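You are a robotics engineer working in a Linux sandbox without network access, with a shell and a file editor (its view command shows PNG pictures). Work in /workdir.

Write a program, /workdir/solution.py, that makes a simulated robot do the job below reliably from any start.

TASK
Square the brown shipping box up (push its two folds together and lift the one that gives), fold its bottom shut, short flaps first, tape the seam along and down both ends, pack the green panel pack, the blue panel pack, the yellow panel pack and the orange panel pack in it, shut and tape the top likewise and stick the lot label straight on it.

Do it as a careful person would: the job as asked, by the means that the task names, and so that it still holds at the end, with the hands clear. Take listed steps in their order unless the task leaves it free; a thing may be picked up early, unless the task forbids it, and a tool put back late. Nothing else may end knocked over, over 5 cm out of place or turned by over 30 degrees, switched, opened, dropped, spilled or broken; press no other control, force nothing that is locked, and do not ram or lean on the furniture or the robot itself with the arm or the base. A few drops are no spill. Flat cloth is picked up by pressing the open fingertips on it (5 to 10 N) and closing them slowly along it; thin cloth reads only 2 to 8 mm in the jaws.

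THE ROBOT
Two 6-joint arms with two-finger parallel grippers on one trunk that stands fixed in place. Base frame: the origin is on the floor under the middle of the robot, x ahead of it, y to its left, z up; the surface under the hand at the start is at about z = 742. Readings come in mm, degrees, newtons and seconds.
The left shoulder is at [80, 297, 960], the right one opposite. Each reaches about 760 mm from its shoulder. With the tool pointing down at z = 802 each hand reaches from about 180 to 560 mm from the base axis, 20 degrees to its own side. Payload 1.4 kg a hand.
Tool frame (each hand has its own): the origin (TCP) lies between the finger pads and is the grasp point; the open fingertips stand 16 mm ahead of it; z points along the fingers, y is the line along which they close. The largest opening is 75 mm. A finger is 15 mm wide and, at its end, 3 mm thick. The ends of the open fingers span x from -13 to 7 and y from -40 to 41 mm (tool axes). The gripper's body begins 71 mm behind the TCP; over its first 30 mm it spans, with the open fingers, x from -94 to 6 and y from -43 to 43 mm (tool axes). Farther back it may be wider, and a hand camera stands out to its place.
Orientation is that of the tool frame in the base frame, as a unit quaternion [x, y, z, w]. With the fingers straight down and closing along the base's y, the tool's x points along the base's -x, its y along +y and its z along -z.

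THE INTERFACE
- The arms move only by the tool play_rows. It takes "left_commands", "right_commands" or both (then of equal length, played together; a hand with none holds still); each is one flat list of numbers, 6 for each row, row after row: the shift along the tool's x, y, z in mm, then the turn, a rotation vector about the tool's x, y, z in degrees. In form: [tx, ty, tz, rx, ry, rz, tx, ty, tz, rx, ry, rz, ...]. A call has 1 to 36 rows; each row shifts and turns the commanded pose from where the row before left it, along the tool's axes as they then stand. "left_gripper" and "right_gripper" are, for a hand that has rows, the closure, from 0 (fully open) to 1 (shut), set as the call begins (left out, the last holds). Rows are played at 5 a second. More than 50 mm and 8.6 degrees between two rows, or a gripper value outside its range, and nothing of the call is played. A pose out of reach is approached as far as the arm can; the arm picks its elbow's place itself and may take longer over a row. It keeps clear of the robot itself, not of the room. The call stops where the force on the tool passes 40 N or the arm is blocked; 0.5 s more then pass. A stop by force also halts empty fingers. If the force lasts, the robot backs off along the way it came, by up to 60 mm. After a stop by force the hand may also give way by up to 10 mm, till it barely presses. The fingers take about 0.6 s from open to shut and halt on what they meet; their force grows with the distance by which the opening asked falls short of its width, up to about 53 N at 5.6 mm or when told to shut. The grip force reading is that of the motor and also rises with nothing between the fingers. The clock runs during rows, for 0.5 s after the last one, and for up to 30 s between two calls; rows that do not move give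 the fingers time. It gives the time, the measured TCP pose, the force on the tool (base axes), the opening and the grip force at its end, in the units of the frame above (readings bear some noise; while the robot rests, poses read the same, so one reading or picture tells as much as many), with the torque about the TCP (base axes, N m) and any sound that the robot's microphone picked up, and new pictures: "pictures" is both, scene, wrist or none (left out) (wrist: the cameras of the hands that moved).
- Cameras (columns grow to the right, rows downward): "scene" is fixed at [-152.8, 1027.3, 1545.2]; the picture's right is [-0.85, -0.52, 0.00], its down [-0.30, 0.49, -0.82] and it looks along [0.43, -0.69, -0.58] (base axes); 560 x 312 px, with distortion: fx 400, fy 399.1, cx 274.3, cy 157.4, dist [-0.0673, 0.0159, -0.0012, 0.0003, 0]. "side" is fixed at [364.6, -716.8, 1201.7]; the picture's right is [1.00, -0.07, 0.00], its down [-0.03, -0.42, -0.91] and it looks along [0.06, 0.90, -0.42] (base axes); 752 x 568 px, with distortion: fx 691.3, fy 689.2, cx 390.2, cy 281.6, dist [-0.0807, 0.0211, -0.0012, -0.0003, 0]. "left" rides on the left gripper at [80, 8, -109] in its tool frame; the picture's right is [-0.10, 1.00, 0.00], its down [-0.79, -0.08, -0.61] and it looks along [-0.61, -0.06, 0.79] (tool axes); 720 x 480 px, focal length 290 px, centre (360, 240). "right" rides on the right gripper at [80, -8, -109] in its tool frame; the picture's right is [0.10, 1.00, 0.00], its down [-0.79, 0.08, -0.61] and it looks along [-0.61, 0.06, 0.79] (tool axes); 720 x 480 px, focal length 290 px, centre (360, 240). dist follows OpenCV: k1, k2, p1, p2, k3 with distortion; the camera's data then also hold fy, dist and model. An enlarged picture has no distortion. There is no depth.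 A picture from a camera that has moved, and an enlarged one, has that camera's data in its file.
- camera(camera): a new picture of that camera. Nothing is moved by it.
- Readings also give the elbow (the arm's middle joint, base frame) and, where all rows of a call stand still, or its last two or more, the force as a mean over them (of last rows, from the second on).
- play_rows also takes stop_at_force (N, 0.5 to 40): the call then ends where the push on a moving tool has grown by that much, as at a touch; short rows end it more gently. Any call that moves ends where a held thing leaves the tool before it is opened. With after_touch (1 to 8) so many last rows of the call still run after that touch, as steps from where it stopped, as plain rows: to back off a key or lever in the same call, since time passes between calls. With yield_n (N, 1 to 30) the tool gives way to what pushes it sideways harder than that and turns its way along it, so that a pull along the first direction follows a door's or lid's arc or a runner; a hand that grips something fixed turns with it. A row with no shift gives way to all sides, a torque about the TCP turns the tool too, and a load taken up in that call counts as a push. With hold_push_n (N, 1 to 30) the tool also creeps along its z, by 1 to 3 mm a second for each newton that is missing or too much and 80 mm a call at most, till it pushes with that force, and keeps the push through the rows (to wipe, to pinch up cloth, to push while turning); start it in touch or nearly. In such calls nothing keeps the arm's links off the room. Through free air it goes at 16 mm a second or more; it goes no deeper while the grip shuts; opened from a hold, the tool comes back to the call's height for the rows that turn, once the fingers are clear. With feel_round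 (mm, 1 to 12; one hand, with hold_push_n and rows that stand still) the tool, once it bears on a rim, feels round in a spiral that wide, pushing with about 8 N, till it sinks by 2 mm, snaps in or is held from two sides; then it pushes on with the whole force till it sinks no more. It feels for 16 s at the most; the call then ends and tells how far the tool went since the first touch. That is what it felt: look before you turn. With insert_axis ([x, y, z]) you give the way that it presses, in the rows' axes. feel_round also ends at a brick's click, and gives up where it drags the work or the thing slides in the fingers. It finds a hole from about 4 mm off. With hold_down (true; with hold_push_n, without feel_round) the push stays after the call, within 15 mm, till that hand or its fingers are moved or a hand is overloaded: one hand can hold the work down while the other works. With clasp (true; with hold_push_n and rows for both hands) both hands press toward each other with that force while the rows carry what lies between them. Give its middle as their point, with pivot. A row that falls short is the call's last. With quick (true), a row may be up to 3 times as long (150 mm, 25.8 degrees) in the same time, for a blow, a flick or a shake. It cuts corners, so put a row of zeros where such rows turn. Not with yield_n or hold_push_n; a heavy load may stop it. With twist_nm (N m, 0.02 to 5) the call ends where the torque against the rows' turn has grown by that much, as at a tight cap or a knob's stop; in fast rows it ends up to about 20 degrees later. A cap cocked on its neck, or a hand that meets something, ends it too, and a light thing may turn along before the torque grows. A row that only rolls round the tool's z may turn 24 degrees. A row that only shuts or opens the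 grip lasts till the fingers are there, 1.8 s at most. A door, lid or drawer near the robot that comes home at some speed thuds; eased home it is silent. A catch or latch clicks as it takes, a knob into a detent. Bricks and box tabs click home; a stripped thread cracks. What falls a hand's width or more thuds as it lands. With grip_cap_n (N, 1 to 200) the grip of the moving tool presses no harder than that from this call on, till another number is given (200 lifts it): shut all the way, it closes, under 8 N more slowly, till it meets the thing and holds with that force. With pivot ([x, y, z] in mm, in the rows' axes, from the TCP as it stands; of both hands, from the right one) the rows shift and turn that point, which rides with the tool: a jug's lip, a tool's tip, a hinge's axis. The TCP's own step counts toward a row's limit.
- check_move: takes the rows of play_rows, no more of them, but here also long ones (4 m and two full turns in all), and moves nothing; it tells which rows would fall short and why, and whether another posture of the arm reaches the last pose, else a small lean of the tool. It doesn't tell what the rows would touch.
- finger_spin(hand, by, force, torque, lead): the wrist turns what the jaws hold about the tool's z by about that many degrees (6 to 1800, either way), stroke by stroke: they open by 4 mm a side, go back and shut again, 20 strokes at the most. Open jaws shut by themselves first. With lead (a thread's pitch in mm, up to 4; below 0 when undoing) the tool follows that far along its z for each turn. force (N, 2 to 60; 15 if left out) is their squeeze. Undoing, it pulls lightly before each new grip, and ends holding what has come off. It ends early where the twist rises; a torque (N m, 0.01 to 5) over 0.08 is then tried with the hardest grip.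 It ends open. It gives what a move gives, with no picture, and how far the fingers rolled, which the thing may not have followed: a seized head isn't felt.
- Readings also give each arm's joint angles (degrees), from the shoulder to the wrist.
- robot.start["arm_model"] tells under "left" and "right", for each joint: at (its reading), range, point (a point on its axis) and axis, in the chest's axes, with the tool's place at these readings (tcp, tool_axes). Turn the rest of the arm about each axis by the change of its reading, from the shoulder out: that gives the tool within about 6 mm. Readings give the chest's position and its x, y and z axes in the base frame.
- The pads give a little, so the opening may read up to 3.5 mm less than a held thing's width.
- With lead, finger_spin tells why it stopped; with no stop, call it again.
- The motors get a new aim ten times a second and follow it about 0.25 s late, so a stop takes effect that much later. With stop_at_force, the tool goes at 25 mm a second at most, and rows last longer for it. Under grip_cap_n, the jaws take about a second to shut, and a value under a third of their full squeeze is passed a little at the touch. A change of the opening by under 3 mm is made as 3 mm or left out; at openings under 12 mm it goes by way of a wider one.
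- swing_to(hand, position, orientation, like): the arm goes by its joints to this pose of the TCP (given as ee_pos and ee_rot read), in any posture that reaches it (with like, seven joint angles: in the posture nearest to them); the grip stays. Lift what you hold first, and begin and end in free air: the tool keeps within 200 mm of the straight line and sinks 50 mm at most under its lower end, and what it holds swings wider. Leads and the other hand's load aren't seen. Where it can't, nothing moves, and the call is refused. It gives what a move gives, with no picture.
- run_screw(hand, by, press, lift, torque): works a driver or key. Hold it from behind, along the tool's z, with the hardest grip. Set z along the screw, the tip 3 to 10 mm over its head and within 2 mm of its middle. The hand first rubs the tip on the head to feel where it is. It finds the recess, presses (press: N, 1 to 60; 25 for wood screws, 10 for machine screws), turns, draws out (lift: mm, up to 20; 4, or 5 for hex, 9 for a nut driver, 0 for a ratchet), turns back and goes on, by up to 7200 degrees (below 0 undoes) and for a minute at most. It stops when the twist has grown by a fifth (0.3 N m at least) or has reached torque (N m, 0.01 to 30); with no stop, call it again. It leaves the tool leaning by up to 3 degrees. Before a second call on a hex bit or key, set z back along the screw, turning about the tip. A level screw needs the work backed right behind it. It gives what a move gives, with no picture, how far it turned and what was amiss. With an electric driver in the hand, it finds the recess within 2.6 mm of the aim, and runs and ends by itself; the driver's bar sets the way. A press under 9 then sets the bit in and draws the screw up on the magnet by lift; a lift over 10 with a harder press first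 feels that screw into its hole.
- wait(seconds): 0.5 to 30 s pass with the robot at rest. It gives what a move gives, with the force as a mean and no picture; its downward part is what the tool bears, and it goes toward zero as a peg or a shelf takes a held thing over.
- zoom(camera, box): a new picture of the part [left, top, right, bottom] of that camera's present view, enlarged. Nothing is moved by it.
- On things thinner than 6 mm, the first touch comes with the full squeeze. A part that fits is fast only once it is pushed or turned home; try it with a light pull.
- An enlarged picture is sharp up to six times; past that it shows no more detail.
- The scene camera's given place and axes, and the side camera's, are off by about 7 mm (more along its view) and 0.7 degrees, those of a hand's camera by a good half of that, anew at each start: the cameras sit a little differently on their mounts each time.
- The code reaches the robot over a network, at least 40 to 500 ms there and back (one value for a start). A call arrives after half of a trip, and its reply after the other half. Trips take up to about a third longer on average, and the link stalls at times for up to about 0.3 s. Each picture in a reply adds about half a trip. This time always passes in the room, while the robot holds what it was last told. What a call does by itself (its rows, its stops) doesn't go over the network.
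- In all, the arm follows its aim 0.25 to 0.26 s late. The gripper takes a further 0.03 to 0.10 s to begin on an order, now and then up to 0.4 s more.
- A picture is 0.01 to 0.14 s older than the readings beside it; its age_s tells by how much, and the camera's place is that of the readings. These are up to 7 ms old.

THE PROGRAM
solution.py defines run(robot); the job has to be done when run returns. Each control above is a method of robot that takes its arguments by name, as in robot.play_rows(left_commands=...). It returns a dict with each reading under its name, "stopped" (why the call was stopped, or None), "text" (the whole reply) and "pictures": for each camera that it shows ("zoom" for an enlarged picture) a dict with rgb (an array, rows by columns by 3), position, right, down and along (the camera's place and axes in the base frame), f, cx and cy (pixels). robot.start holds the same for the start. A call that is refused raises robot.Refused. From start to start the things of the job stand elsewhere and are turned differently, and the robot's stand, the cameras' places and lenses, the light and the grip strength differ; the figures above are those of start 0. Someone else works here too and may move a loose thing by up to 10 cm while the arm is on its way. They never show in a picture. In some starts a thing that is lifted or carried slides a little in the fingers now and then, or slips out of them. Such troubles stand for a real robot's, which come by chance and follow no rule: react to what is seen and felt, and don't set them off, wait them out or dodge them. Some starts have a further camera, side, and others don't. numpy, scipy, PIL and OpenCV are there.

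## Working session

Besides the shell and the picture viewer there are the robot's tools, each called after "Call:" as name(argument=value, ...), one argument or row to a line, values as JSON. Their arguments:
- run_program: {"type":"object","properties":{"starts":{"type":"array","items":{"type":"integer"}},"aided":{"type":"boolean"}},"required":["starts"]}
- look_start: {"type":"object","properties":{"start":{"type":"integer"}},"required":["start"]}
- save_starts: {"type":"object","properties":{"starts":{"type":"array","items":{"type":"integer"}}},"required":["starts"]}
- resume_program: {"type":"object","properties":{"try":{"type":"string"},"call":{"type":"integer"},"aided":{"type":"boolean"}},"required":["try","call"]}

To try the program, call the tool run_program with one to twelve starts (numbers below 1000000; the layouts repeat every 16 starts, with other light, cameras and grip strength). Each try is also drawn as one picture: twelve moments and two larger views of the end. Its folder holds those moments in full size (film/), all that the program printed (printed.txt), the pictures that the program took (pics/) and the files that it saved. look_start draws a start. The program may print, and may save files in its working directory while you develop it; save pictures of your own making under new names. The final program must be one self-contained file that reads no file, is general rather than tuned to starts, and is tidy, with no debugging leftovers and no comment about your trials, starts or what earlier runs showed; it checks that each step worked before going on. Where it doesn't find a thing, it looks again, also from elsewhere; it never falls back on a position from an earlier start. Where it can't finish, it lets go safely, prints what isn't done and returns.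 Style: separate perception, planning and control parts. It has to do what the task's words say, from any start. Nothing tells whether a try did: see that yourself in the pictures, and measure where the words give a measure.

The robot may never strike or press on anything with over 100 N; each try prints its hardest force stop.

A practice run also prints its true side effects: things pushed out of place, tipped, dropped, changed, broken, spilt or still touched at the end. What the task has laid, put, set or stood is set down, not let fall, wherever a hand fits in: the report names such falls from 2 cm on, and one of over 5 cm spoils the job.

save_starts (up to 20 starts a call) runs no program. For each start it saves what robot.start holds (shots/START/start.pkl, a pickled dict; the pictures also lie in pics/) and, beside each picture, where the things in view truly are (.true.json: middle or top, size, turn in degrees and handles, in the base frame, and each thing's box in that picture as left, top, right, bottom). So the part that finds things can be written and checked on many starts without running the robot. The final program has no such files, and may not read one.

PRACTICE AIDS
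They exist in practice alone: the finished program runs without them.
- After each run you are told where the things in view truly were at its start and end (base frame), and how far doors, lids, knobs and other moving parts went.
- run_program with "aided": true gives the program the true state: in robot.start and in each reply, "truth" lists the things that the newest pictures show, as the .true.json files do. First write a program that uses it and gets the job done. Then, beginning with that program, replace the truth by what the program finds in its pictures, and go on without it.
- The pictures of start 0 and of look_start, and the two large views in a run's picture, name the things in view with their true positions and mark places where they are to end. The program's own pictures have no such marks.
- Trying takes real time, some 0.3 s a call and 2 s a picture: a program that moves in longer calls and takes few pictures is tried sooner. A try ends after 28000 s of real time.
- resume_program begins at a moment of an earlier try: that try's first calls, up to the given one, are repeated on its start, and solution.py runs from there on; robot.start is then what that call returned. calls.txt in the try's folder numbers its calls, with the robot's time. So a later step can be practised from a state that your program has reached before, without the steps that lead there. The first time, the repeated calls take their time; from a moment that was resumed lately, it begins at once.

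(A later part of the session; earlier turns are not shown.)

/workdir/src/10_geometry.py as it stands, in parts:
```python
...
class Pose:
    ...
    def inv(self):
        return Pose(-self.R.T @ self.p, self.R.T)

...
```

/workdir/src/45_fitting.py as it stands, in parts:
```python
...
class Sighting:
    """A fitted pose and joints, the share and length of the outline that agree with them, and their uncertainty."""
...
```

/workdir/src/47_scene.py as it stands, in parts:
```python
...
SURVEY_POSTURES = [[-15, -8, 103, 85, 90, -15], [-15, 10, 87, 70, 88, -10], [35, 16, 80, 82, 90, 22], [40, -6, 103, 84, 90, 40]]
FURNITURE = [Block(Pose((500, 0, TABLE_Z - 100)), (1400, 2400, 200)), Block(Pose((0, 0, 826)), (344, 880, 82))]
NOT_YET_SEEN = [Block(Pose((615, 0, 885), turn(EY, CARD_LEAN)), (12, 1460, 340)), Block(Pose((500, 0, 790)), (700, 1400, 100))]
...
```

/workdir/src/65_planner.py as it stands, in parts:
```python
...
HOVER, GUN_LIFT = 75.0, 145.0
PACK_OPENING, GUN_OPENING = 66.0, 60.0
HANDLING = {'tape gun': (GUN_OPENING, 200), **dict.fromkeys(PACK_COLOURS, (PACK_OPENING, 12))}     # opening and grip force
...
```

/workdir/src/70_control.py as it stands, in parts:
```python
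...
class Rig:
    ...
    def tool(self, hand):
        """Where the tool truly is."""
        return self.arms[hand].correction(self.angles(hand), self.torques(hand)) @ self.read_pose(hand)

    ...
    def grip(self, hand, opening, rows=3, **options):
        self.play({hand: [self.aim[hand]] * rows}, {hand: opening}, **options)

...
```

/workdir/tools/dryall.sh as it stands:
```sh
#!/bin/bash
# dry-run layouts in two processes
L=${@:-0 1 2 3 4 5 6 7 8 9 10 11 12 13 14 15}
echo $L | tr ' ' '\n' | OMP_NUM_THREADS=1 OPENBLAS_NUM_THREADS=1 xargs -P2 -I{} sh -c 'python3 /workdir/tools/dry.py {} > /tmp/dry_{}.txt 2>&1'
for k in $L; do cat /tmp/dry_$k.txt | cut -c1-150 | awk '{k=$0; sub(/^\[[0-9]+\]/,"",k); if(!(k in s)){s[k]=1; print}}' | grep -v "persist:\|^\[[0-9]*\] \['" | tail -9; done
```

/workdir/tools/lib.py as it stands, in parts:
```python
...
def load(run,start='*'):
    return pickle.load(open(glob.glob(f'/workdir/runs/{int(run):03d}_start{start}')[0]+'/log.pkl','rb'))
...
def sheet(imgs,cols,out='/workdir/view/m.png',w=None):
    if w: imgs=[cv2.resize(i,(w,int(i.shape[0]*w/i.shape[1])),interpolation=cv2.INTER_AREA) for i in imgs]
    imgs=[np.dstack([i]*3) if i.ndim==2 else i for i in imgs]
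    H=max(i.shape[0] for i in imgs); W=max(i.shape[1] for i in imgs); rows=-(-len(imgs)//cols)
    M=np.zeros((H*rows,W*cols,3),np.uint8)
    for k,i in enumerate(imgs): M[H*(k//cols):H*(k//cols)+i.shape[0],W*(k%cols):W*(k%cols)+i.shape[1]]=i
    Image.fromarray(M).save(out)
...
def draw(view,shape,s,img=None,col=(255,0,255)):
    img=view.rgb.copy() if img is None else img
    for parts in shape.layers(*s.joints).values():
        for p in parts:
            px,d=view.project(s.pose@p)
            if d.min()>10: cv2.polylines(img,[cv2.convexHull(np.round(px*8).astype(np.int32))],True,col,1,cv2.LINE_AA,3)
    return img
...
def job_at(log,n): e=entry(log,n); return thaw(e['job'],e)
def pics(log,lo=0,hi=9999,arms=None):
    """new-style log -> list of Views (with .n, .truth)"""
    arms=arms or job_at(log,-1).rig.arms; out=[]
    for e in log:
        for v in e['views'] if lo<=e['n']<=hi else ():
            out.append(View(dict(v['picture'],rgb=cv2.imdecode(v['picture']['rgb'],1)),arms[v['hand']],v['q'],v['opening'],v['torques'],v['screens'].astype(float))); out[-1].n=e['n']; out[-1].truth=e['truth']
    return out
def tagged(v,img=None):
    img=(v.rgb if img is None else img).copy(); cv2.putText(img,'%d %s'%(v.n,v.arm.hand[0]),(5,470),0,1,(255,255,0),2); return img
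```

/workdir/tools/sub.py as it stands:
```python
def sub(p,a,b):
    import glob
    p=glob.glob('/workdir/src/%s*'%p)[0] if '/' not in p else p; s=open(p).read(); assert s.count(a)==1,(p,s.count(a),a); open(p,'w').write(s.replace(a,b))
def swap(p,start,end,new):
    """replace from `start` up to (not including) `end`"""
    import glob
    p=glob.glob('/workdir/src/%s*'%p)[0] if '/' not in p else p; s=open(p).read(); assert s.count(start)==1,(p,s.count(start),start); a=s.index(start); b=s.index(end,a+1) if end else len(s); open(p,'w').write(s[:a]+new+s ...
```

```bash
cd /workdir && cat > /tmp/e.py <<'E'
exec(open('tools/sub.py').read())
sub('65',"PACK_OPENING, GUN_OPENING = 66.0, 60.0","PACK_OPENING, GUN_OPENING = 58.0, 60.0")
sub('47',"(344, 880, 82)","(338, 880, 82)")
E
python3 /tmp/e.py && ./build.py && tools/dryall.sh 3; cat build.py
```

```text
== layout 3
[409] reached step 15 t 1038.1
   cpu 33
#!/usr/bin/env python3
# build.py final | [RUN_START:CALL | RUN_START@STEP ...] [first=N] [last=N] [extra files]
import sys,glob,pickle,os
src=''.join(open(f).read() for f in sorted(glob.glob('/workdir/src/*.py')))
out=os.environ.get('OUT','/workdir/solution.py')
if sys.argv[1:]!=['final']:
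    opt=dict(first=None,last=99); R=None; extra=''
    for a in sys.argv[1:]:
        if '=' in a: opt[a.split('=')[0]]=int(a.split('=')[1])
        elif a.endswith('.py'): extra+=open(a).read()
        else:
            run,k=a.replace('@',':').split(':'); run,_,st=run.partition('_'); d=glob.glob(f'/workdir/runs/{int(run):03d}_start{st or "*"}')[0]
            log=pickle.load(open(d+'/log.pkl','rb'))
            e=[x for x in log if (any(s.startswith(f'STEP {k} ') for s in x['say']) or x is log[-1] if '@' in a else x['n']==int(k))][0]
            R=dict(n=e['n'],truth=e['truth'],job=e['job'],step=e['step'],read={k:v for k,v in e.items() if k.startswith(('left','right','time','stopped'))})
            print('resume',os.path.basename(d),'call',e['n'],'step',e['step'])
    src+='\nimport pickle\nRESUME=pickle.loads(%r)\nFIRST,LAST=%r,%r\n'%(pickle.dumps(R),opt['first'],opt['last'])+open('/workdir/dev/harness.py').read()+extra
compile(src,'solution.py','exec'); open(out,'w').write(src)
```

Call:
run_program(
  starts=[81,82,84,86,89,90,92,93],
  aided=true,
)

```text
start 81: the program ran to its end; ended at 1189 s after 560 calls; force stops 0; side effects: none; picture: runs/075_start81/film.png
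truly, at the start (base frame, mm): brown shipping box middle [466.0, 70.0, 744.0], turned -109.0 degrees; green panel pack middle [342.0, 334.0, 760.0], turned -118.0 degrees; brown shipping box inside top [424.0, 84.0, 820.0], turned -109.0 degrees; blue panel pack middle [492.0, 295.0, 760.0], turned -14.0 degrees; yellow panel pack middle [259.0, -202.0, 761.0], turned 96.0 degrees; orange panel pack middle [400.0, -230.0, 760.0], turned 170.0 degrees; lot label middle [507.0, 411.0, 815.0], turned -90.0 degrees; brown shipping box back bottom flap middle [333.0, -43.0, 753.0], turned to 0.0 degrees (shut 90.0, open 0.0); brown shipping box right bottom flap middle [325.0, -77.0, 746.0], turned to -0.0 degrees (shut 90.0, open 0.0); brown shipping box back wall middle [417.0, -72.0, 753.0], turned to 178.0 degrees (shut 90.0, open 0.0); brown shipping box front bottom flap middle [382.0, 99.0, 744.0], turned to 0.0 degrees (shut 90.0, open 0.0); brown shipping box left bottom flap middle [398.0, 131.0, 750.0], turned to 0.0 degrees (shut 90.0, open 0.0); brown shipping box back top flap middle [501.0, -101.0, 753.0], turned to 0.0 degrees (shut 90.0, open 0.0); brown shipping box left wall middle [478.0, 103.0, 750.0], turned to 2.0 degrees (shut 90.0, open 0.0); brown shipping box front top flap middle [550.0, 40.0, 744.0], turned to 0.0 degrees (shut 90.0, open 0.0); brown shipping box left top flap middle [558.0, 75.0, 750.0], turned to 0.0 degrees (shut 90.0, open 0.0)
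truly, at the end (base frame, mm): brown shipping box middle [468.0, 36.0, 794.0], turned -49.0 degrees; green panel pack middle [430.0, 9.0, 768.0], turned 131.0 degrees; brown shipping box inside top [409.0, -14.0, 750.0], turned -49.0 degrees; blue panel pack middle [387.0, -32.0, 769.0], turned -50.0 degrees; yellow panel pack middle [425.0, 14.0, 808.0], turned -49.0 degrees; orange panel pack middle [375.0, -25.0, 809.0], turned -50.0 degrees; lot label middle [439.0, 3.0, 847.0], turned -139.0 degrees; red tape gun middle [426.0, -373.0, 769.0], turned -9.0 degrees; brown shipping box left wall middle [338.0, 68.0, 794.0], turned to 87.4 degrees (shut 90.0, open 0.0); brown shipping box left top flap middle [365.0, 40.0, 841.0], turned to 90.0 degrees (shut 90.0, open 0.0); brown shipping box back wall middle [355.0, -69.0, 794.0], turned to 92.6 degrees (shut 90.0, open 0.0); brown shipping box back top flap middle [384.0, -44.0, 845.0], turned to 90.2 degrees (shut 90.0, open 0.0); label feeder middle [545.0, 411.0, 777.0], turned -90.0 degrees; brown shipping box front top flap middle [439.0, 11.0, 845.0], turned to 90.3 degrees (shut 90.0, open 0.0); brown shipping box left bottom flap middle [365.0, 40.0, 747.0], turned to 89.7 degrees (shut 90.0, open 0.0); brown shipping box back bottom flap middle [384.0, -44.0, 744.0], turned to 90.0 degrees (shut 90.0, open 0.0)
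truly, parts that move: brown shipping box back bottom flap turns from 90 (shut) to 0 (open) degrees: 0 at the start, 0 to 90.4 on the way, 90 at the end; brown shipping box right bottom flap turns from 90 (shut) to 0 (open) degrees: -0 at the start, -0 to 169.7 on the way, 89.7 at the end; brown shipping box back wall turns from 90 (shut) to 0 (open) degrees: 178 at the start, 45 to 178 on the way, 92.6 at the end; brown shipping box front bottom flap turns from 90 (shut) to 0 (open) degrees: 0 at the start, 0 to 90.4 on the way, 90 at the end; brown shipping box left bottom flap turns from 90 (shut) to 0 (open) degrees: 0 at the start, 0 to 170.1 on the way, 89.7 at the end; brown shipping box back top flap turns from 90 (shut) to 0 (open) degrees: 0 at the start, -1.1 to 90.4 on the way, 90.2 at the end; brown shipping box left wall turns from 90 (shut) to 0 (open) degrees: 2 at the start, 2 to 135 on the way, 87.4 at the end; brown shipping box front top flap turns from 90 (shut) to 0 (open) degrees: 0 at the start, 0 to 90.3 on the way, 90.3 at the end
[560] reached step 15 t 1188.5

start 82: the program ran to its end; ended at 648 s after 335 calls; force stops 0; side effects: none; picture: runs/075_start82/film.png
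truly, at the start (base frame, mm): brown shipping box middle [399.0, 56.0, 744.0], turned -103.0 degrees; green panel pack middle [497.0, 432.0, 760.0], turned 100.0 degrees; brown shipping box inside top [356.0, 66.0, 820.0], turned -103.0 degrees; blue panel pack middle [545.0, 254.0, 761.0], turned -108.0 degrees; yellow panel pack middle [317.0, -274.0, 760.0], turned -14.0 degrees; orange panel pack middle [474.0, -274.0, 760.0], turned -161.0 degrees; lot label middle [390.0, 314.0, 815.0], turned -93.0 degrees; brown shipping box back bottom flap middle [279.0, -70.0, 753.0], turned to 0.0 degrees (shut 90.0, open 0.0); brown shipping box back wall middle [365.0, -90.0, 753.0], turned to 178.0 degrees (shut 90.0, open 0.0); brown shipping box front bottom flap middle [312.0, 76.0, 744.0], turned to 0.0 degrees (shut 90.0, open 0.0); brown shipping box left bottom flap middle [324.0, 109.0, 750.0], turned to 0.0 degrees (shut 90.0, open 0.0); brown shipping box left wall middle [407.0, 90.0, 750.0], turned to 2.0 degrees (shut 90.0, open 0.0); brown shipping box back top flap middle [452.0, -111.0, 753.0], turned to 0.0 degrees (shut 90.0, open 0.0); brown shipping box front top flap middle [486.0, 36.0, 744.0], turned to 0.0 degrees (shut 90.0, open 0.0); brown shipping box left top flap middle [490.0, 71.0, 750.0], turned to 0.0 degrees (shut 90.0, open 0.0); label feeder middle [428.0, 312.0, 777.0], turned -93.0 degrees
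truly, at the end (base frame, mm): brown shipping box middle [288.0, -30.0, 868.0], turned -93.0 degrees; green panel pack middle [497.0, 432.0, 760.0], turned 100.0 degrees; brown shipping box inside top [365.0, -33.0, 913.0], turned -93.0 degrees; blue panel pack middle [545.0, 254.0, 761.0], turned -108.0 degrees; yellow panel pack middle [259.0, -502.0, 760.0], turned 45.0 degrees; orange panel pack middle [298.0, -379.0, 760.0], turned 161.0 degrees; lot label middle [390.0, 314.0, 815.0], turned -93.0 degrees; brown shipping box left bottom flap middle [367.0, 37.0, 914.0], turned to 92.2 degrees (shut 90.0, open 0.0); brown shipping box right bottom flap middle [363.0, -110.0, 914.0], turned to 92.3 degrees (shut 90.0, open 0.0); brown shipping box front bottom flap middle [326.0, -31.0, 919.0], turned to 90.3 degrees (shut 90.0, open 0.0); brown shipping box left wall middle [370.0, 75.0, 868.0], turned to 87.4 degrees (shut 90.0, open 0.0); brown shipping box right wall middle [360.0, -148.0, 868.0], turned to 87.4 degrees (shut 90.0, open 0.0); brown shipping box back bottom flap middle [403.0, -41.0, 919.0], turned to 90.4 degrees (shut 90.0, open 0.0); brown shipping box back wall middle [441.0, -43.0, 868.0], turned to 92.6 degrees (shut 90.0, open 0.0); brown shipping box left top flap middle [370.0, 75.0, 784.0], turned to 0.0 degrees (shut 90.0, open 0.0); brown shipping box right top flap middle [360.0, -148.0, 784.0], turned to -0.0 degrees (shut 90.0, open 0.0)
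truly, parts that move: brown shipping box back bottom flap turns from 90 (shut) to 0 (open) degrees: 0 at the start, 0 to 90.4 on the way, 90.4 at the end; brown shipping box back wall turns from 90 (shut) to 0 (open) degrees: 178 at the start, 45 to 178 on the way, 92.6 at the end; brown shipping box front bottom flap turns from 90 (shut) to 0 (open) degrees: 0 at the start, 0 to 90.4 on the way, 90.3 at the end; brown shipping box left bottom flap turns from 90 (shut) to 0 (open) degrees: 0 at the start, 0 to 170 on the way, 92.2 at the end; brown shipping box left wall turns from 90 (shut) to 0 (open) degrees: 2 at the start, 2 to 135 on the way, 87.4 at the end; brown shipping box back top flap turns from 90 (shut) to 0 (open) degrees: 0 at the start, -1.5 to 2 on the way, 1.6 at the end; brown shipping box front top flap turns from 90 (shut) to 0 (open) degrees: 0 at the start, -0.2 to 3.1 on the way, 0.3 at the end; brown shipping box left top flap turns from 90 (shut) to 0 (open) degrees: 0 at the start, 0 to 0 on the way, 0 at the end
[310] Trying again: there is no room or reach to turn the box over.
[315] Trying again: there is no room or reach to turn the box over.
[320] Trying again: there is no room or reach to turn the box over.
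[325] Trying again: there is no room or reach to turn the box over.
[330] Trying again: there is no room or reach to turn the box over.
[335] EXC step 5 Setback('there is no room or reach to turn the box over')
[335] ['persist:1812', 'flip:2156', 'move_box:2126', 'w:2469', 'need:1340']

start 84: the program ran to its end; ended at 361 s after 166 calls; force stops 0; side effects: none; picture: runs/075_start84/film.png
truly, at the start (base frame, mm): brown shipping box middle [442.0, -61.0, 744.0], turned -100.0 degrees; green panel pack middle [276.0, 236.0, 760.0], turned 158.0 degrees; brown shipping box inside top [398.0, -53.0, 820.0], turned -100.0 degrees; blue panel pack middle [307.0, 132.0, 761.0], turned 107.0 degrees; yellow panel pack middle [411.0, -356.0, 761.0], turned -177.0 degrees; orange panel pack middle [556.0, -378.0, 761.0], turned -34.0 degrees; lot label middle [433.0, 298.0, 815.0], turned -97.0 degrees; brown shipping box back bottom flap middle [328.0, -193.0, 753.0], turned to 0.0 degrees (shut 90.0, open 0.0); brown shipping box right bottom flap middle [326.0, -228.0, 746.0], turned to -0.0 degrees (shut 90.0, open 0.0); brown shipping box back wall middle [416.0, -209.0, 753.0], turned to 178.0 degrees (shut 90.0, open 0.0); brown shipping box front bottom flap middle [354.0, -46.0, 744.0], turned to 0.0 degrees (shut 90.0, open 0.0); brown shipping box left bottom flap middle [365.0, -12.0, 750.0], turned to 0.0 degrees (shut 90.0, open 0.0); label feeder middle [471.0, 294.0, 777.0], turned -97.0 degrees; brown shipping box left wall middle [448.0, -27.0, 750.0], turned to 2.0 degrees (shut 90.0, open 0.0); brown shipping box back top flap middle [503.0, -224.0, 753.0], turned to 0.0 degrees (shut 90.0, open 0.0); brown shipping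 box front top flap middle [529.0, -77.0, 744.0], turned to 0.0 degrees (shut 90.0, open 0.0)
truly, at the end (base frame, mm): brown shipping box middle [434.0, -64.0, 744.0], turned -97.0 degrees; green panel pack middle [276.0, 236.0, 760.0], turned 158.0 degrees; brown shipping box inside top [390.0, -59.0, 820.0], turned -97.0 degrees; blue panel pack middle [359.0, 122.0, 761.0], turned 125.0 degrees; yellow panel pack middle [360.0, -398.0, 760.0], turned 162.0 degrees; orange panel pack middle [556.0, -378.0, 761.0], turned -34.0 degrees; lot label middle [433.0, 298.0, 815.0], turned -97.0 degrees; brown shipping box back bottom flap middle [345.0, -62.0, 897.0], turned to 0.0 degrees (shut 90.0, open 0.0); brown shipping box back wall middle [433.0, -73.0, 897.0], turned to 93.5 degrees (shut 90.0, open 0.0); brown shipping box left bottom flap middle [363.0, 52.0, 821.0], turned to 1.3 degrees (shut 90.0, open 0.0); brown shipping box left wall middle [448.0, 42.0, 821.0], turned to 86.5 degrees (shut 90.0, open 0.0); brown shipping box right bottom flap middle [334.0, -169.0, 820.0], turned to -0.0 degrees (shut 90.0, open 0.0); brown shipping box back top flap middle [521.0, -85.0, 897.0], turned to -0.0 degrees (shut 90.0, open 0.0); brown shipping box right wall middle [419.0, -180.0, 820.0], turned to 86.5 degrees (shut 90.0, open 0.0); brown shipping box left top flap middle [532.0, 31.0, 821.0], turned to -0.0 degrees (shut 90.0, open 0.0); brown shipping box right top flap middle [503.0, -191.0, 820.0], turned to -0.0 degrees (shut 90.0, open 0.0)
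truly, parts that move: brown shipping box back bottom flap turns from 90 (shut) to 0 (open) degrees: 0 at the start, 0 to 0 on the way, 0 at the end; brown shipping box right bottom flap turns from 90 (shut) to 0 (open) degrees: -0 at the start, -0 to -0 on the way, -0 at the end; brown shipping box back wall turns from 90 (shut) to 0 (open) degrees: 178 at the start, 45 to 178 on the way, 93.5 at the end; brown shipping box front bottom flap turns from 90 (shut) to 0 (open) degrees: 0 at the start, 0 to 0.1 on the way, 0.1 at the end; brown shipping box left bottom flap turns from 90 (shut) to 0 (open) degrees: 0 at the start, 0 to 1.3 on the way, 1.3 at the end; brown shipping box left wall turns from 90 (shut) to 0 (open) degrees: 2 at the start, 2 to 135 on the way, 86.5 at the end; brown shipping box back top flap turns from 90 (shut) to 0 (open) degrees: 0 at the start, 0 to 0 on the way, -0 at the end; brown shipping box front top flap turns from 90 (shut) to 0 (open) degrees: 0 at the start, 0 to 0 on the way, 0 at the end
ue panel pack.
[115] Trying again: there is no room or reach to grip the blue panel pack.
[116] Trying again: there is no room or reach to grip the blue panel pack.
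[121] Trying again: there is no room or reach to grip the blue panel pack.
[122] Trying again: there is no room or reach to grip the blue panel pack.
[123] Trying again: there is no room or reach to grip the blue panel pack.
[124] Trying again: there is no room or reach to grip the blue panel pack.
[125] Trying again: there is no room or reach to grip the blue panel pack.
[126] Trying again: there is no room or reach to grip the blue panel pack.
[131] Trying again: there is no room or reach to grip the blue panel pack.
[132] Trying again: there is no room or reach to grip the blue panel pack.
[133] Trying again: there is no room or reach to grip the blue panel pack.
[134] Trying again: there is no room or reach to grip the blue panel pack.
[135] Trying again: there is no room or reach to grip the blue panel pack.
[136] Trying again: there is no room or reach to grip the blue panel pack.
[141] Trying again: there is no room or reach to grip the blue panel pack.
[142] Trying again: there is no room or reach to grip the blue panel pack.
[143] Trying again: there is no room or reach to grip the blue panel pack.
[144] Trying again: there is no room or reach to grip the blue panel pack.
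[145] Trying again: there is no room or reach to grip the blue panel pack.
[146] Trying again: there is no room or reach to grip the blue panel pack.
[151] Trying again: there is no room or reach to grip the blue panel pack.
[152] Trying again: there is no room or reach to grip the blue panel pack.
[153] Trying again: there is no room or reach to grip the blue panel pack.
[154] Trying again: there is no room or reach to grip the blue panel pack.
[155] Trying again: there is no room or reach to grip the blue panel pack.
[156] Trying again: there is no room or reach to grip the blue panel pack.
[161] Trying again: there is no room or reach to grip the blue panel pack.
[162] Trying again: there is no room or reach to grip the blue panel pack.
[163] Trying again: there is no room or reach to grip the blue panel pack.
[164] Trying again: there is no room or reach to grip the blue panel pack.
[165] Trying again: there is no room or reach to grip the blue panel pack.
[166] EXC step 2 Setback('there is no room or reach to grip the blue panel pack')
[166] ['take_pack:2029', 'take:1927', '<lambda>:2029', 'w:2469', 'need:1340']

start 86: the program ran to its end; ended at 1112 s after 569 calls; force stops 0; side effects: none; picture: runs/075_start86/film.png
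truly, at the start (base frame, mm): brown shipping box middle [344.0, -63.0, 744.0], turned -85.0 degrees; green panel pack middle [477.0, 362.0, 760.0], turned -120.0 degrees; brown shipping box inside top [300.0, -67.0, 820.0], turned -85.0 degrees; blue panel pack middle [372.0, 193.0, 760.0], turned -23.0 degrees; yellow panel pack middle [390.0, -347.0, 760.0], turned 9.0 degrees; orange panel pack middle [517.0, -330.0, 761.0], turned -128.0 degrees; lot label middle [567.0, 248.0, 815.0], turned -66.0 degrees; brown shipping box left wall middle [341.0, -28.0, 750.0], turned to 2.0 degrees (shut 90.0, open 0.0); brown shipping box front bottom flap middle [256.0, -71.0, 744.0], turned to 0.0 degrees (shut 90.0, open 0.0); brown shipping box back wall middle [357.0, -212.0, 753.0], turned to 178.0 degrees (shut 90.0, open 0.0); brown shipping box left bottom flap middle [256.0, -35.0, 750.0], turned to 0.0 degrees (shut 90.0, open 0.0); brown shipping box back bottom flap middle [268.0, -220.0, 753.0], turned to 0.0 degrees (shut 90.0, open 0.0); brown shipping box front top flap middle [433.0, -55.0, 744.0], turned to 0.0 degrees (shut 90.0, open 0.0); brown shipping box right wall middle [360.0, -248.0, 746.0], turned to 2.0 degrees (shut 90.0, open 0.0); brown shipping box left top flap middle [426.0, -21.0, 750.0], turned to 0.0 degrees (shut 90.0, open 0.0); brown shipping box right bottom flap middle [275.0, -255.0, 746.0], turned to -0.0 degrees (shut 90.0, open 0.0)
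truly, at the end (base frame, mm): brown shipping box middle [454.0, 12.0, 794.0], turned -49.0 degrees; green panel pack middle [419.0, -14.0, 767.0], turned 132.0 degrees; brown shipping box inside top [396.0, -38.0, 750.0], turned -49.0 degrees; blue panel pack middle [374.0, -54.0, 768.0], turned -50.0 degrees; yellow panel pack middle [412.0, -8.0, 808.0], turned 132.0 degrees; orange panel pack middle [362.0, -48.0, 808.0], turned -50.0 degrees; lot label middle [428.0, -19.0, 847.0], turned -140.0 degrees; brown shipping box back wall middle [342.0, -93.0, 794.0], turned to 92.6 degrees (shut 90.0, open 0.0); brown shipping box back top flap middle [371.0, -68.0, 845.0], turned to 90.2 degrees (shut 90.0, open 0.0); red tape gun middle [448.0, -477.0, 769.0], turned -8.0 degrees; brown shipping box right top flap middle [445.0, -97.0, 840.0], turned to 92.0 degrees (shut 90.0, open 0.0); brown shipping box left wall middle [325.0, 44.0, 794.0], turned to 87.4 degrees (shut 90.0, open 0.0); brown shipping box right wall middle [471.0, -125.0, 794.0], turned to 87.4 degrees (shut 90.0, open 0.0); brown shipping box left top flap middle [351.0, 16.0, 841.0], turned to 90.0 degrees (shut 90.0, open 0.0); brown shipping box back bottom flap middle [371.0, -68.0, 744.0], turned to 90.0 degrees (shut 90.0, open 0.0); brown shipping box front top flap middle [425.0, -13.0, 845.0], turned to 90.3 degrees (shut 90.0, open 0.0)
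truly, parts that move: brown shipping box left wall turns from 90 (shut) to 0 (open) degrees: 2 at the start, 2 to 135 on the way, 87.4 at the end; brown shipping box front bottom flap turns from 90 (shut) to 0 (open) degrees: 0 at the start, 0 to 90.4 on the way, 90 at the end; brown shipping box back wall turns from 90 (shut) to 0 (open) degrees: 178 at the start, 45 to 178 on the way, 92.6 at the end; brown shipping box left bottom flap turns from 90 (shut) to 0 (open) degrees: 0 at the start, 0 to 170.8 on the way, 89.7 at the end; brown shipping box back bottom flap turns from 90 (shut) to 0 (open) degrees: 0 at the start, 0 to 90.4 on the way, 90 at the end; brown shipping box front top flap turns from 90 (shut) to 0 (open) degrees: 0 at the start, -0.5 to 90.3 on the way, 90.3 at the end; brown shipping box right wall turns from 90 (shut) to 0 (open) degrees: 2 at the start, 2 to 135 on the way, 87.4 at the end; brown shipping box left top flap turns from 90 (shut) to 0 (open) degrees: 0 at the start, -0.5 to 98.3 on the way, 90 at the end
[569] reached step 15 t 1111.9

start 89: the program ran to its end; ended at 1198 s after 655 calls; force stops 0; side effects: none; picture: runs/075_start89/film.png
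truly, at the start (base frame, mm): brown shipping box middle [378.0, 112.0, 744.0], turned -80.0 degrees; green panel pack middle [378.0, 298.0, 760.0], turned 1.0 degrees; brown shipping box inside top [334.0, 104.0, 820.0], turned -80.0 degrees; blue panel pack middle [230.0, 365.0, 760.0], turned -111.0 degrees; yellow panel pack middle [317.0, -218.0, 761.0], turned 102.0 degrees; orange panel pack middle [486.0, -202.0, 761.0], turned 139.0 degrees; lot label middle [366.0, 445.0, 815.0], turned -122.0 degrees; brown shipping box back bottom flap middle [318.0, -51.0, 753.0], turned to 0.0 degrees (shut 90.0, open 0.0); label feeder middle [398.0, 425.0, 777.0], turned -122.0 degrees; brown shipping box back wall middle [405.0, -35.0, 753.0], turned to 178.0 degrees (shut 90.0, open 0.0); brown shipping box front bottom flap middle [290.0, 96.0, 744.0], turned to 0.0 degrees (shut 90.0, open 0.0); brown shipping box left bottom flap middle [288.0, 131.0, 750.0], turned to 0.0 degrees (shut 90.0, open 0.0); brown shipping box left wall middle [371.0, 147.0, 750.0], turned to 2.0 degrees (shut 90.0, open 0.0); brown shipping box left top flap middle [455.0, 162.0, 750.0], turned to 0.0 degrees (shut 90.0, open 0.0); brown shipping box back top flap middle [492.0, -19.0, 753.0], turned to 0.0 degrees (shut 90.0, open 0.0); brown shipping box front top flap middle [465.0, 128.0, 744.0], turned to 0.0 degrees (shut 90.0, open 0.0)
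truly, at the end (base frame, mm): brown shipping box middle [467.0, 55.0, 794.0], turned -49.0 degrees; green panel pack middle [432.0, 28.0, 767.0], turned -48.0 degrees; brown shipping box inside top [409.0, 5.0, 750.0], turned -49.0 degrees; blue panel pack middle [384.0, -9.0, 768.0], turned 130.0 degrees; yellow panel pack middle [425.0, 36.0, 808.0], turned -48.0 degrees; orange panel pack middle [377.0, -5.0, 808.0], turned -49.0 degrees; lot label middle [438.0, 27.0, 847.0], turned -140.0 degrees; label feeder middle [398.0, 425.0, 777.0], turned -122.0 degrees; red tape gun middle [467.0, -357.0, 769.0], turned 1.0 degrees; brown shipping box left wall middle [338.0, 87.0, 794.0], turned to 87.4 degrees (shut 90.0, open 0.0); brown shipping box left top flap middle [365.0, 59.0, 841.0], turned to 90.0 degrees (shut 90.0, open 0.0); brown shipping box back wall middle [355.0, -50.0, 794.0], turned to 92.6 degrees (shut 90.0, open 0.0); brown shipping box back top flap middle [384.0, -25.0, 845.0], turned to 90.3 degrees (shut 90.0, open 0.0); brown shipping box front top flap middle [439.0, 30.0, 845.0], turned to 90.3 degrees (shut 90.0, open 0.0); brown shipping box left bottom flap middle [365.0, 59.0, 747.0], turned to 89.7 degrees (shut 90.0, open 0.0); brown shipping box back bottom flap middle [384.0, -25.0, 744.0], turned to 90.0 degrees (shut 90.0, open 0.0)
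truly, parts that move: brown shipping box back bottom flap turns from 90 (shut) to 0 (open) degrees: 0 at the start, 0 to 90.4 on the way, 90 at the end; brown shipping box back wall turns from 90 (shut) to 0 (open) degrees: 178 at the start, 45 to 178 on the way, 92.6 at the end; brown shipping box front bottom flap turns from 90 (shut) to 0 (open) degrees: 0 at the start, 0 to 90.4 on the way, 90 at the end; brown shipping box left bottom flap turns from 90 (shut) to 0 (open) degrees: 0 at the start, 0 to 170.2 on the way, 89.7 at the end; brown shipping box left wall turns from 90 (shut) to 0 (open) degrees: 2 at the start, 2 to 135 on the way, 87.4 at the end; brown shipping box left top flap turns from 90 (shut) to 0 (open) degrees: 0 at the start, -3.1 to 98.4 on the way, 90 at the end; brown shipping box back top flap turns from 90 (shut) to 0 (open) degrees: 0 at the start, -0.4 to 90.4 on the way, 90.3 at the end; brown shipping box front top flap turns from 90 (shut) to 0 (open) degrees: 0 at the start, 0 to 90.3 on the way, 90.3 at the end
[87] Trying again: the grip on the green panel pack missed.
[255] Trying again: a move was stopped in row 11 (right hand): the held thing left the tool.
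[655] reached step 15 t 1198.0

start 90: the program ran to its end; ended at 754 s after 423 calls; force stops 0; side effects: none; picture: runs/075_start90/film.png
truly, at the start (base frame, mm): brown shipping box middle [486.0, 90.0, 744.0], turned -81.0 degrees; green panel pack middle [336.0, 258.0, 761.0], turned 88.0 degrees; brown shipping box inside top [442.0, 83.0, 820.0], turned -81.0 degrees; blue panel pack middle [649.0, 292.0, 760.0], turned 0.0 degrees; yellow panel pack middle [384.0, -229.0, 761.0], turned -80.0 degrees; orange panel pack middle [565.0, -235.0, 760.0], turned 22.0 degrees; lot label middle [537.0, 397.0, 815.0], turned -48.0 degrees; brown shipping box back bottom flap middle [421.0, -71.0, 753.0], turned to 0.0 degrees (shut 90.0, open 0.0); brown shipping box right bottom flap middle [430.0, -106.0, 746.0], turned to -0.0 degrees (shut 90.0, open 0.0); brown shipping box left bottom flap middle [396.0, 112.0, 750.0], turned to 0.0 degrees (shut 90.0, open 0.0); brown shipping box front bottom flap middle [398.0, 77.0, 744.0], turned to 0.0 degrees (shut 90.0, open 0.0); brown shipping box left wall middle [480.0, 125.0, 750.0], turned to 2.0 degrees (shut 90.0, open 0.0); brown shipping box back wall middle [509.0, -58.0, 753.0], turned to 178.0 degrees (shut 90.0, open 0.0); brown shipping box right wall middle [514.0, -93.0, 746.0], turned to 2.0 degrees (shut 90.0, open 0.0); brown shipping box left top flap middle [564.0, 138.0, 750.0], turned to 0.0 degrees (shut 90.0, open 0.0); brown shipping box back top flap middle [596.0, -44.0, 753.0], turned to 0.0 degrees (shut 90.0, open 0.0)
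truly, at the end (base frame, mm): brown shipping box middle [589.0, -75.0, 744.0], turned -89.0 degrees; green panel pack middle [336.0, 258.0, 761.0], turned 88.0 degrees; brown shipping box inside top [544.0, -75.0, 820.0], turned -89.0 degrees; blue panel pack middle [649.0, 292.0, 760.0], turned 0.0 degrees; yellow panel pack middle [403.0, -255.0, 760.0], turned -83.0 degrees; orange panel pack middle [565.0, -235.0, 760.0], turned 22.0 degrees; lot label middle [537.0, 397.0, 815.0], turned -48.0 degrees; brown shipping box back bottom flap middle [500.0, -79.0, 896.0], turned to 1.6 degrees (shut 90.0, open 0.0); brown shipping box right bottom flap middle [506.0, -188.0, 820.0], turned to 1.4 degrees (shut 90.0, open 0.0); brown shipping box left bottom flap middle [502.0, 35.0, 821.0], turned to -1.3 degrees (shut 90.0, open 0.0); brown shipping box back wall middle [589.0, -78.0, 897.0], turned to 91.3 degrees (shut 90.0, open 0.0); brown shipping box right wall middle [591.0, -188.0, 821.0], turned to 88.7 degrees (shut 90.0, open 0.0); red tape gun middle [517.0, -373.0, 769.0], turned 10.0 degrees; brown shipping box front bottom flap middle [500.0, -76.0, 744.0], turned to 0.4 degrees (shut 90.0, open 0.0); label feeder middle [565.0, 422.0, 777.0], turned -48.0 degrees; brown shipping box left wall middle [587.0, 36.0, 821.0], turned to 88.7 degrees (shut 90.0, open 0.0)
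truly, parts that move: brown shipping box back bottom flap turns from 90 (shut) to 0 (open) degrees: 0 at the start, 0 to 11.5 on the way, 1.6 at the end; brown shipping box right bottom flap turns from 90 (shut) to 0 (open) degrees: -0 at the start, -0 to 1.5 on the way, 1.4 at the end; brown shipping box left bottom flap turns from 90 (shut) to 0 (open) degrees: 0 at the start, -1.3 to 0 on the way, -1.3 at the end; brown shipping box front bottom flap turns from 90 (shut) to 0 (open) degrees: 0 at the start, 0 to 0.5 on the way, 0.4 at the end; brown shipping box left wall turns from 90 (shut) to 0 (open) degrees: 2 at the start, 2 to 135 on the way, 88.7 at the end; brown shipping box back wall turns from 90 (shut) to 0 (open) degrees: 178 at the start, 45 to 178 on the way, 91.3 at the end; brown shipping box right wall turns from 90 (shut) to 0 (open) degrees: 2 at the start, 2 to 135 on the way, 88.7 at the end; brown shipping box left top flap turns from 90 (shut) to 0 (open) degrees: 0 at the start, 0 to 0.1 on the way, 0.1 at the end
[102] Trying again: the orange panel pack is not to be seen.
[233] Trying again: the box has moved.
[242] Trying again: the box has moved.
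[251] Trying again: the box has moved.
[260] Trying again: the box has moved.
[284] Trying again: something holds the right arm back.
[294] Trying again: a move was refused (row 26 steps farther than a row can; nothing moved).
[304] Trying again: something holds the right arm back.
[315] Trying again: something holds the right arm back.
[369] Trying again: the box is not to be seen.
[422] EXC step 3 Setback('the box is not to be seen')
[422] ['persist:1812', 'fold_bottom:2202', 'box_on_spot:2147', 'see_box:1900', 'find:1881']

start 92: the program ran to its end; ended at 1292 s after 622 calls; force stops 0; side effects: none; picture: runs/075_start92/film.png
truly, at the start (base frame, mm): brown shipping box middle [527.0, 34.0, 744.0], turned -84.0 degrees; green panel pack middle [349.0, 292.0, 760.0], turned 102.0 degrees; brown shipping box inside top [483.0, 29.0, 820.0], turned -84.0 degrees; blue panel pack middle [572.0, 258.0, 760.0], turned 172.0 degrees; yellow panel pack middle [340.0, -277.0, 761.0], turned -80.0 degrees; orange panel pack middle [516.0, -301.0, 761.0], turned -119.0 degrees; lot label middle [495.0, 386.0, 815.0], turned -100.0 degrees; brown shipping box back bottom flap middle [454.0, -124.0, 753.0], turned to 0.0 degrees (shut 90.0, open 0.0); brown shipping box right bottom flap middle [462.0, -159.0, 746.0], turned to -0.0 degrees (shut 90.0, open 0.0); brown shipping box front bottom flap middle [439.0, 25.0, 744.0], turned to 0.0 degrees (shut 90.0, open 0.0); brown shipping box left bottom flap middle [439.0, 60.0, 750.0], turned to 0.0 degrees (shut 90.0, open 0.0); brown shipping box back wall middle [543.0, -115.0, 753.0], turned to 178.0 degrees (shut 90.0, open 0.0); brown shipping box right wall middle [546.0, -150.0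, 746.0], turned to 2.0 degrees (shut 90.0, open 0.0); brown shipping box left wall middle [523.0, 69.0, 750.0], turned to 2.0 degrees (shut 90.0, open 0.0); brown shipping box back top flap middle [631.0, -106.0, 753.0], turned to 0.0 degrees (shut 90.0, open 0.0); label feeder middle [533.0, 380.0, 777.0], turned -100.0 degrees
truly, at the end (base frame, mm): brown shipping box middle [455.0, 30.0, 794.0], turned -50.0 degrees; green panel pack middle [420.0, 4.0, 769.0], turned 130.0 degrees; brown shipping box inside top [397.0, -19.0, 750.0], turned -50.0 degrees; blue panel pack middle [374.0, -35.0, 768.0], turned 130.0 degrees; yellow panel pack middle [411.0, 13.0, 809.0], turned 130.0 degrees; orange panel pack middle [364.0, -28.0, 808.0], turned -50.0 degrees; lot label middle [428.0, 1.0, 847.0], turned -140.0 degrees; brown shipping box back wall middle [342.0, -74.0, 794.0], turned to 92.6 degrees (shut 90.0, open 0.0); brown shipping box back top flap middle [371.0, -49.0, 845.0], turned to 90.2 degrees (shut 90.0, open 0.0); brown shipping box left wall middle [326.0, 64.0, 794.0], turned to 87.4 degrees (shut 90.0, open 0.0); label feeder middle [533.0, 380.0, 777.0], turned -100.0 degrees; brown shipping box left top flap middle [352.0, 36.0, 841.0], turned to 90.0 degrees (shut 90.0, open 0.0); red tape gun middle [506.0, -436.0, 769.0], turned 4.0 degrees; brown shipping box right top flap middle [445.0, -79.0, 839.0], turned to 92.6 degrees (shut 90.0, open 0.0); brown shipping box right wall middle [471.0, -107.0, 794.0], turned to 87.4 degrees (shut 90.0, open 0.0); brown shipping box back bottom flap middle [371.0, -49.0, 744.0], turned to 90.0 degrees (shut 90.0, open 0.0)
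truly, parts that move: brown shipping box back bottom flap turns from 90 (shut) to 0 (open) degrees: 0 at the start, 0 to 90.4 on the way, 90 at the end; brown shipping box right bottom flap turns from 90 (shut) to 0 (open) degrees: -0 at the start, -0 to 170.3 on the way, 89.7 at the end; brown shipping box front bottom flap turns from 90 (shut) to 0 (open) degrees: 0 at the start, 0 to 90.4 on the way, 90 at the end; brown shipping box left bottom flap turns from 90 (shut) to 0 (open) degrees: 0 at the start, 0 to 170.5 on the way, 89.7 at the end; brown shipping box back wall turns from 90 (shut) to 0 (open) degrees: 178 at the start, 45 to 178 on the way, 92.6 at the end; brown shipping box right wall turns from 90 (shut) to 0 (open) degrees: 2 at the start, 2 to 135 on the way, 87.4 at the end; brown shipping box left wall turns from 90 (shut) to 0 (open) degrees: 2 at the start, 2 to 135 on the way, 87.4 at the end; brown shipping box back top flap turns from 90 (shut) to 0 (open) degrees: 0 at the start, -1.5 to 90.4 on the way, 90.2 at the end
[98] Trying again: the box has moved.
[168] Trying again: a move was stopped in row 8 (right hand): the held thing left the tool.
[495] Trying again: the roller finds nothing to press on.
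[622] reached step 15 t 1292.2

start 93: the program ran to its end; ended at 1559 s after 661 calls; force stops 0; side effects: none; picture: runs/075_start93/film.png
truly, at the start (base frame, mm): brown shipping box middle [308.0, 2.0, 744.0], turned -82.0 degrees; green panel pack middle [425.0, 203.0, 760.0], turned -175.0 degrees; brown shipping box inside top [264.0, -4.0, 820.0], turned -82.0 degrees; blue panel pack middle [295.0, 290.0, 760.0], turned -140.0 degrees; yellow panel pack middle [317.0, -313.0, 761.0], turned -169.0 degrees; orange panel pack middle [472.0, -334.0, 760.0], turned -2.0 degrees; lot label middle [400.0, 327.0, 815.0], turned -69.0 degrees; brown shipping box back wall middle [329.0, -146.0, 753.0], turned to 178.0 degrees (shut 90.0, open 0.0); brown shipping box back bottom flap middle [241.0, -159.0, 753.0], turned to 0.0 degrees (shut 90.0, open 0.0); brown shipping box right wall middle [334.0, -181.0, 746.0], turned to 2.0 degrees (shut 90.0, open 0.0); label feeder middle [436.0, 340.0, 777.0], turned -69.0 degrees; brown shipping box back top flap middle [417.0, -134.0, 753.0], turned to 0.0 degrees (shut 90.0, open 0.0); brown shipping box right bottom flap middle [250.0, -193.0, 746.0], turned to -0.0 degrees (shut 90.0, open 0.0); brown shipping box right top flap middle [418.0, -169.0, 746.0], turned to -0.0 degrees (shut 90.0, open 0.0); brown shipping box left wall middle [303.0, 37.0, 750.0], turned to 2.0 degrees (shut 90.0, open 0.0); brown shipping box front bottom flap middle [220.0, -10.0, 744.0], turned to 0.0 degrees (shut 90.0, open 0.0)
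truly, at the end (base frame, mm): brown shipping box middle [450.0, 36.0, 794.0], turned -49.0 degrees; green panel pack middle [415.0, 8.0, 769.0], turned 131.0 degrees; brown shipping box inside top [392.0, -14.0, 750.0], turned -49.0 degrees; blue panel pack middle [371.0, -33.0, 769.0], turned -49.0 degrees; yellow panel pack middle [408.0, 18.0, 809.0], turned -49.0 degrees; orange panel pack middle [360.0, -23.0, 809.0], turned 131.0 degrees; lot label middle [400.0, 327.0, 815.0], turned -69.0 degrees; red tape gun middle [323.0, -570.0, 769.0], turned -108.0 degrees; brown shipping box left top flap middle [347.0, 40.0, 841.0], turned to 90.0 degrees (shut 90.0, open 0.0); brown shipping box front top flap middle [421.0, 11.0, 845.0], turned to 90.3 degrees (shut 90.0, open 0.0); brown shipping box back top flap middle [367.0, -44.0, 845.0], turned to 90.3 degrees (shut 90.0, open 0.0); brown shipping box left wall middle [321.0, 68.0, 794.0], turned to 87.4 degrees (shut 90.0, open 0.0); brown shipping box right top flap middle [441.0, -73.0, 839.0], turned to 93.2 degrees (shut 90.0, open 0.0); brown shipping box back wall middle [338.0, -69.0, 794.0], turned to 92.6 degrees (shut 90.0, open 0.0); brown shipping box left bottom flap middle [347.0, 40.0, 747.0], turned to 89.7 degrees (shut 90.0, open 0.0); brown shipping box front bottom flap middle [421.0, 11.0, 744.0], turned to 90.0 degrees (shut 90.0, open 0.0)
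truly, parts that move: brown shipping box back wall turns from 90 (shut) to 0 (open) degrees: 178 at the start, 45 to 178 on the way, 92.6 at the end; brown shipping box back bottom flap turns from 90 (shut) to 0 (open) degrees: 0 at the start, 0 to 90.4 on the way, 90 at the end; brown shipping box right wall turns from 90 (shut) to 0 (open) degrees: 2 at the start, 2 to 135 on the way, 87.4 at the end; brown shipping box back top flap turns from 90 (shut) to 0 (open) degrees: 0 at the start, -0.3 to 90.4 on the way, 90.3 at the end; brown shipping box right bottom flap turns from 90 (shut) to 0 (open) degrees: -0 at the start, -0 to 169.6 on the way, 89.7 at the end; brown shipping box right top flap turns from 90 (shut) to 0 (open) degrees: -0 at the start, -0.1 to 168.8 on the way, 93.2 at the end; brown shipping box left wall turns from 90 (shut) to 0 (open) degrees: 2 at the start, 2 to 135 on the way, 87.4 at the end; brown shipping box front bottom flap turns from 90 (shut) to 0 (open) degrees: 0 at the start, 0 to 90.4 on the way, 90 at the end
[220] Trying again: the roller finds nothing to press on.
[566] Trying again: the tape gun does not stay put.
[585] Trying again: the tape gun does not stay put.
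[604] Trying again: the tape gun does not stay put.
[623] Trying again: the tape gun does not stay put.
[642] Trying again: the tape gun does not stay put.
[661] EXC step 12 Setback('the tape gun does not stay put')
[661] ['run:2492', 'persist:1812', 'return_gun:2331', 'take:1936']
```

```bash
cd /workdir; python3 tools/tr.py 075 93 545 556 -a -t gun | cut -c1-170; python3 tools/tp.py 075 93 205 221 | cut -c1-140;  python3 tools/tp.py 075 92 485 496 | cut -c1-140
```

```text
545 1256s tape>watch_box    gun(335,-476,769)y-108 t0
       see box [393.8 -18.3 844.4] -49.5 [-3.5 89.9 90.  89.7 91.4] share 1.0 doubt 0.37 | need look at the work 20.0
546 1258s face>go>travel R   
547 1259s tape>look R   
548 1259s tape    
       STEP 12 put the tape gun back
       need grip the tape gun 20.0
       need reach the tape gun 20.0
549 1266s take>go>travel R   
550 1267s return_gun>take>look R   
551 1267s return_gun>take    
       see tape gun [ 329.4 -488.4  769.1] 71.5 [] share 1.0 doubt 1.41
       need grip the tape gun 20.0
       need reach the tape gun 20.0
552 1274s take>go>travel R   
553 1275s return_gun>take>look R   
554 1275s return_gun>take    
       see tape gun [ 333.8 -474.3  769.5] -108.4 [] share 1.0 doubt 1.33
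       need grip the tape gun 20.0
       need reach the tape gun 20.0
555 1282s take>go>travel R   
556 1283s return_gun>take>look R   
213 travel  box 2,1,-0 y0 t90 F51/48 L -62,-1,87 F1,-0,1 lean31 gap267 
214 lay_tap box 2,-0,-0 y0 t90 F90/90 L -71,0,5 F2,-1,-16 lean28 gap244 
215 grip    box 2,0,-0 y0 t90 F90/90 L -71,-1,5 F2,-1,-14 lean28 gap251 
216 travel  box 2,0,-0 y0 t90 F90/90 R 188,13,115 sw-10 skew4/-16 F-1,0,3 gap197 
217 travel  box 2,0,-0 y0 t90 F90/90 R 154,-1,-38 sw9 skew-0/-1 F-1,-1,3 gap208 
218 look    box 2,0,-0 y0 t90 F90/90 R 153,-1,-39 sw9 skew-0/-1 F-0,1,4 gap207 
220 roll_on box 2,0,-0 y0 t90 F90/90 R 55,-25,-45 sw21 skew6/3 F-0,-1,3 gap117  overshoot right 67.92
488 travel  box 1,-1,0 y-0 t90 F50/53 L -60,3,83 F-1,-1,-1 lean31 gap325 
489 lay_tap box 1,-1,0 y-0 t90 F89/90 L -70,2,6 F5,-0,-19 lean28 gap318 
490 grip    box 1,-1,0 y-0 t90 F90/90 L -67,0,6 F3,0,-16 lean29 gap335 
491 travel  box 1,-1,0 y-0 t90 F90/90 R 186,30,115 sw1 skew2/-14 F-1,-1,4 gap201 
492 travel  box 1,-1,0 y-0 t90 F90/90 R 145,0,-46 sw11 skew1/1 F0,-0,2 gap199 
493 look    box 1,-1,0 y-0 t90 F90/90 R 146,0,-47 sw11 skew0/1 F0,-0,4 gap201 
495 roll_on box 1,-1,0 y-0 t90 F90/90 R 73,-17,-49 sw18 skew5/3 F-2,-1,3 gap131  overshoot right 50.47
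```

```bash
cd /workdir && python3 tools/tr.py 075 82 288 311 | cut -c1-170
```

```text
288 576s tape>set_down    mid(381,-38,868)y-46 t90 w87 B92/92/90/90 T0/-0/0/2
       see tape gun [ 374.4 -525.7  769.2] 40.8 [] share 1.0 doubt 1.37
292 586s tape>watch_box    
       see box [380.5 -34.7 919.9] -46.3 [ 0.7 90.  90.  87.9 90.2] share 0.95 doubt 0.49
295 589s tape    
       STEP 5 turn the box upright
299 592s flip>see_box>watch_box    
       see box [380.8 -35.1 920. ] -46.7 [ 1.  90.  90.  86.7 90.6] share 1.0 doubt 0.85 | need turn the box 18.59
304 604s turn_box>perform>confirm_box    
       conf [380.7 -35.8 919.7] -46.3 [ 2.1 90.  90.  87.8 89.2] share 0.99 doubt 0.69
305 610s flip>turn_box>perform LR   mid(364,-36,868)y-93 t90 w87 B92/92/90/90 T0/-0/0/2
310 621s turn_box>see_box>watch_box    
       see box [364.3 -35.7 919.8] -92.2 [ 2.3 90.  90.  85.5 89.2] share 0.95 doubt 0.85 | PRINT Trying again: there is no room or reach to turn the box over.
```

```bash
cd /workdir && python3 tools/tr.py 075 93 206 226 -a -t gun,box | cut -c1-170; cat > /tmp/d.py <<'E'
exec(open('/workdir/tools/lib.py').read())
ims=[]
for r,s,n in [(75,93,218),(75,92,493),(75,93,550),(75,93,553)]:
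    L=load(r,s); v=pics(L,n,n)[0]; j=job_at(L,n+1); ld=j.rig.loads['right']; t=j.scene['tape gun']
    ims.append(tagged(v,draw(v,t.shape,Sighting(v.tool@ld.grip.inv() if ld else t.pose,[],0,0,0))))
sheet(ims,2,w=600)
E
python3 /tmp/d.py
```

```text
206 489s tape>take R   gun(338,-464,821)y-107 t7 mid(390,-20,868)y-46 t90 w87 B93/94/51/48 T0/-0/1/-0
207 492s tape R   gun(338,-464,910)y-107 t7 mid(390,-20,868)y-46 t90 w87 B93/94/51/48 T0/-0/1/-0
208 493s firm_gun_grip>check_load>look R   gun(337,-465,910)y-107 t8 mid(390,-20,868)y-46 t90 w87 B93/94/51/48 T0/-0/1/-0
209 493s tape>firm_gun_grip>check_load    
       load [45.  0.  0.] [  0.  -0. 180.] | need look at the work 20.0
210 495s face>go>travel L   
211 496s see_box>watch_box>look L   
212 496s tape>see_box>watch_box    
       see box [387.6 -19.7 918. ] -46.3 [-1.4 77.7 79.8 50.6 46.3] share 0.97 doubt 1.81 | need hold the box for taping 18.75
213 499s lay_tape>go>travel L   
214 504s tape>lay_tape L   gun(337,-465,910)y-107 t8 mid(388,-21,868)y-46 t90 w87 B93/94/90/90 T0/-0/1/-0
215 506s tape>lay_tape>grip L   gun(337,-465,910)y-107 t8 mid(389,-21,868)y-46 t90 w87 B93/94/90/90 T0/-0/1/-0
216 514s lay_tape>go>travel R   gun(473,-189,1248)y-171 t105 mid(389,-21,868)y-46 t90 w87 B93/94/90/90 T0/-0/1/-0
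217 516s lay_tape>go>travel R   gun(533,-182,1096)y-43 t90 mid(389,-21,868)y-46 t90 w87 B93/94/90/90 T0/-0/1/-0
218 517s firm_gun_grip>check_load>look R   gun(532,-182,1096)y-42 t90 mid(389,-21,868)y-46 t90 w87 B93/94/90/90 T0/-0/1/-0
219 517s lay_tape>firm_gun_grip>check_load    
       load [45.  0.  0.] [  0.  -0. 180.]
220 521s tape>lay_tape>roll_on R   gun(498,-140,1070)y-25 t85 mid(389,-21,868)y-46 t90 w87 B93/94/90/90 T0/-0/1/-0
       ov right 67.92 | PRINT Trying again: the roller finds nothing to press on.
221 524s recover LR   gun(488,-147,1097)y-25 t84 mid(384,-16,868)y-46 t90 w87 B93/93/54/55 T0/-0/1/-0
222 532s set_down>go>travel R   gun(340,-462,824)y-107 t9 mid(384,-16,868)y-46 t90 w87 B93/93/54/55 T0/-0/1/-0
223 533s set_down>check_load>look R   
224 533s recover>set_down>check_load    
       load [45.  0.  0.] [  0.  -0. 180.]
225 536s recover>set_down R   gun(340,-471,787)y-107 t4 mid(384,-16,868)y-46 t90 w87 B93/93/54/55 T0/-0/1/-0
226 537s recover>set_down R   gun(341,-470,777)y-107 t2 mid(384,-16,868)y-46 t90 w87 B93/93/54/55 T0/-0/1/-0
```

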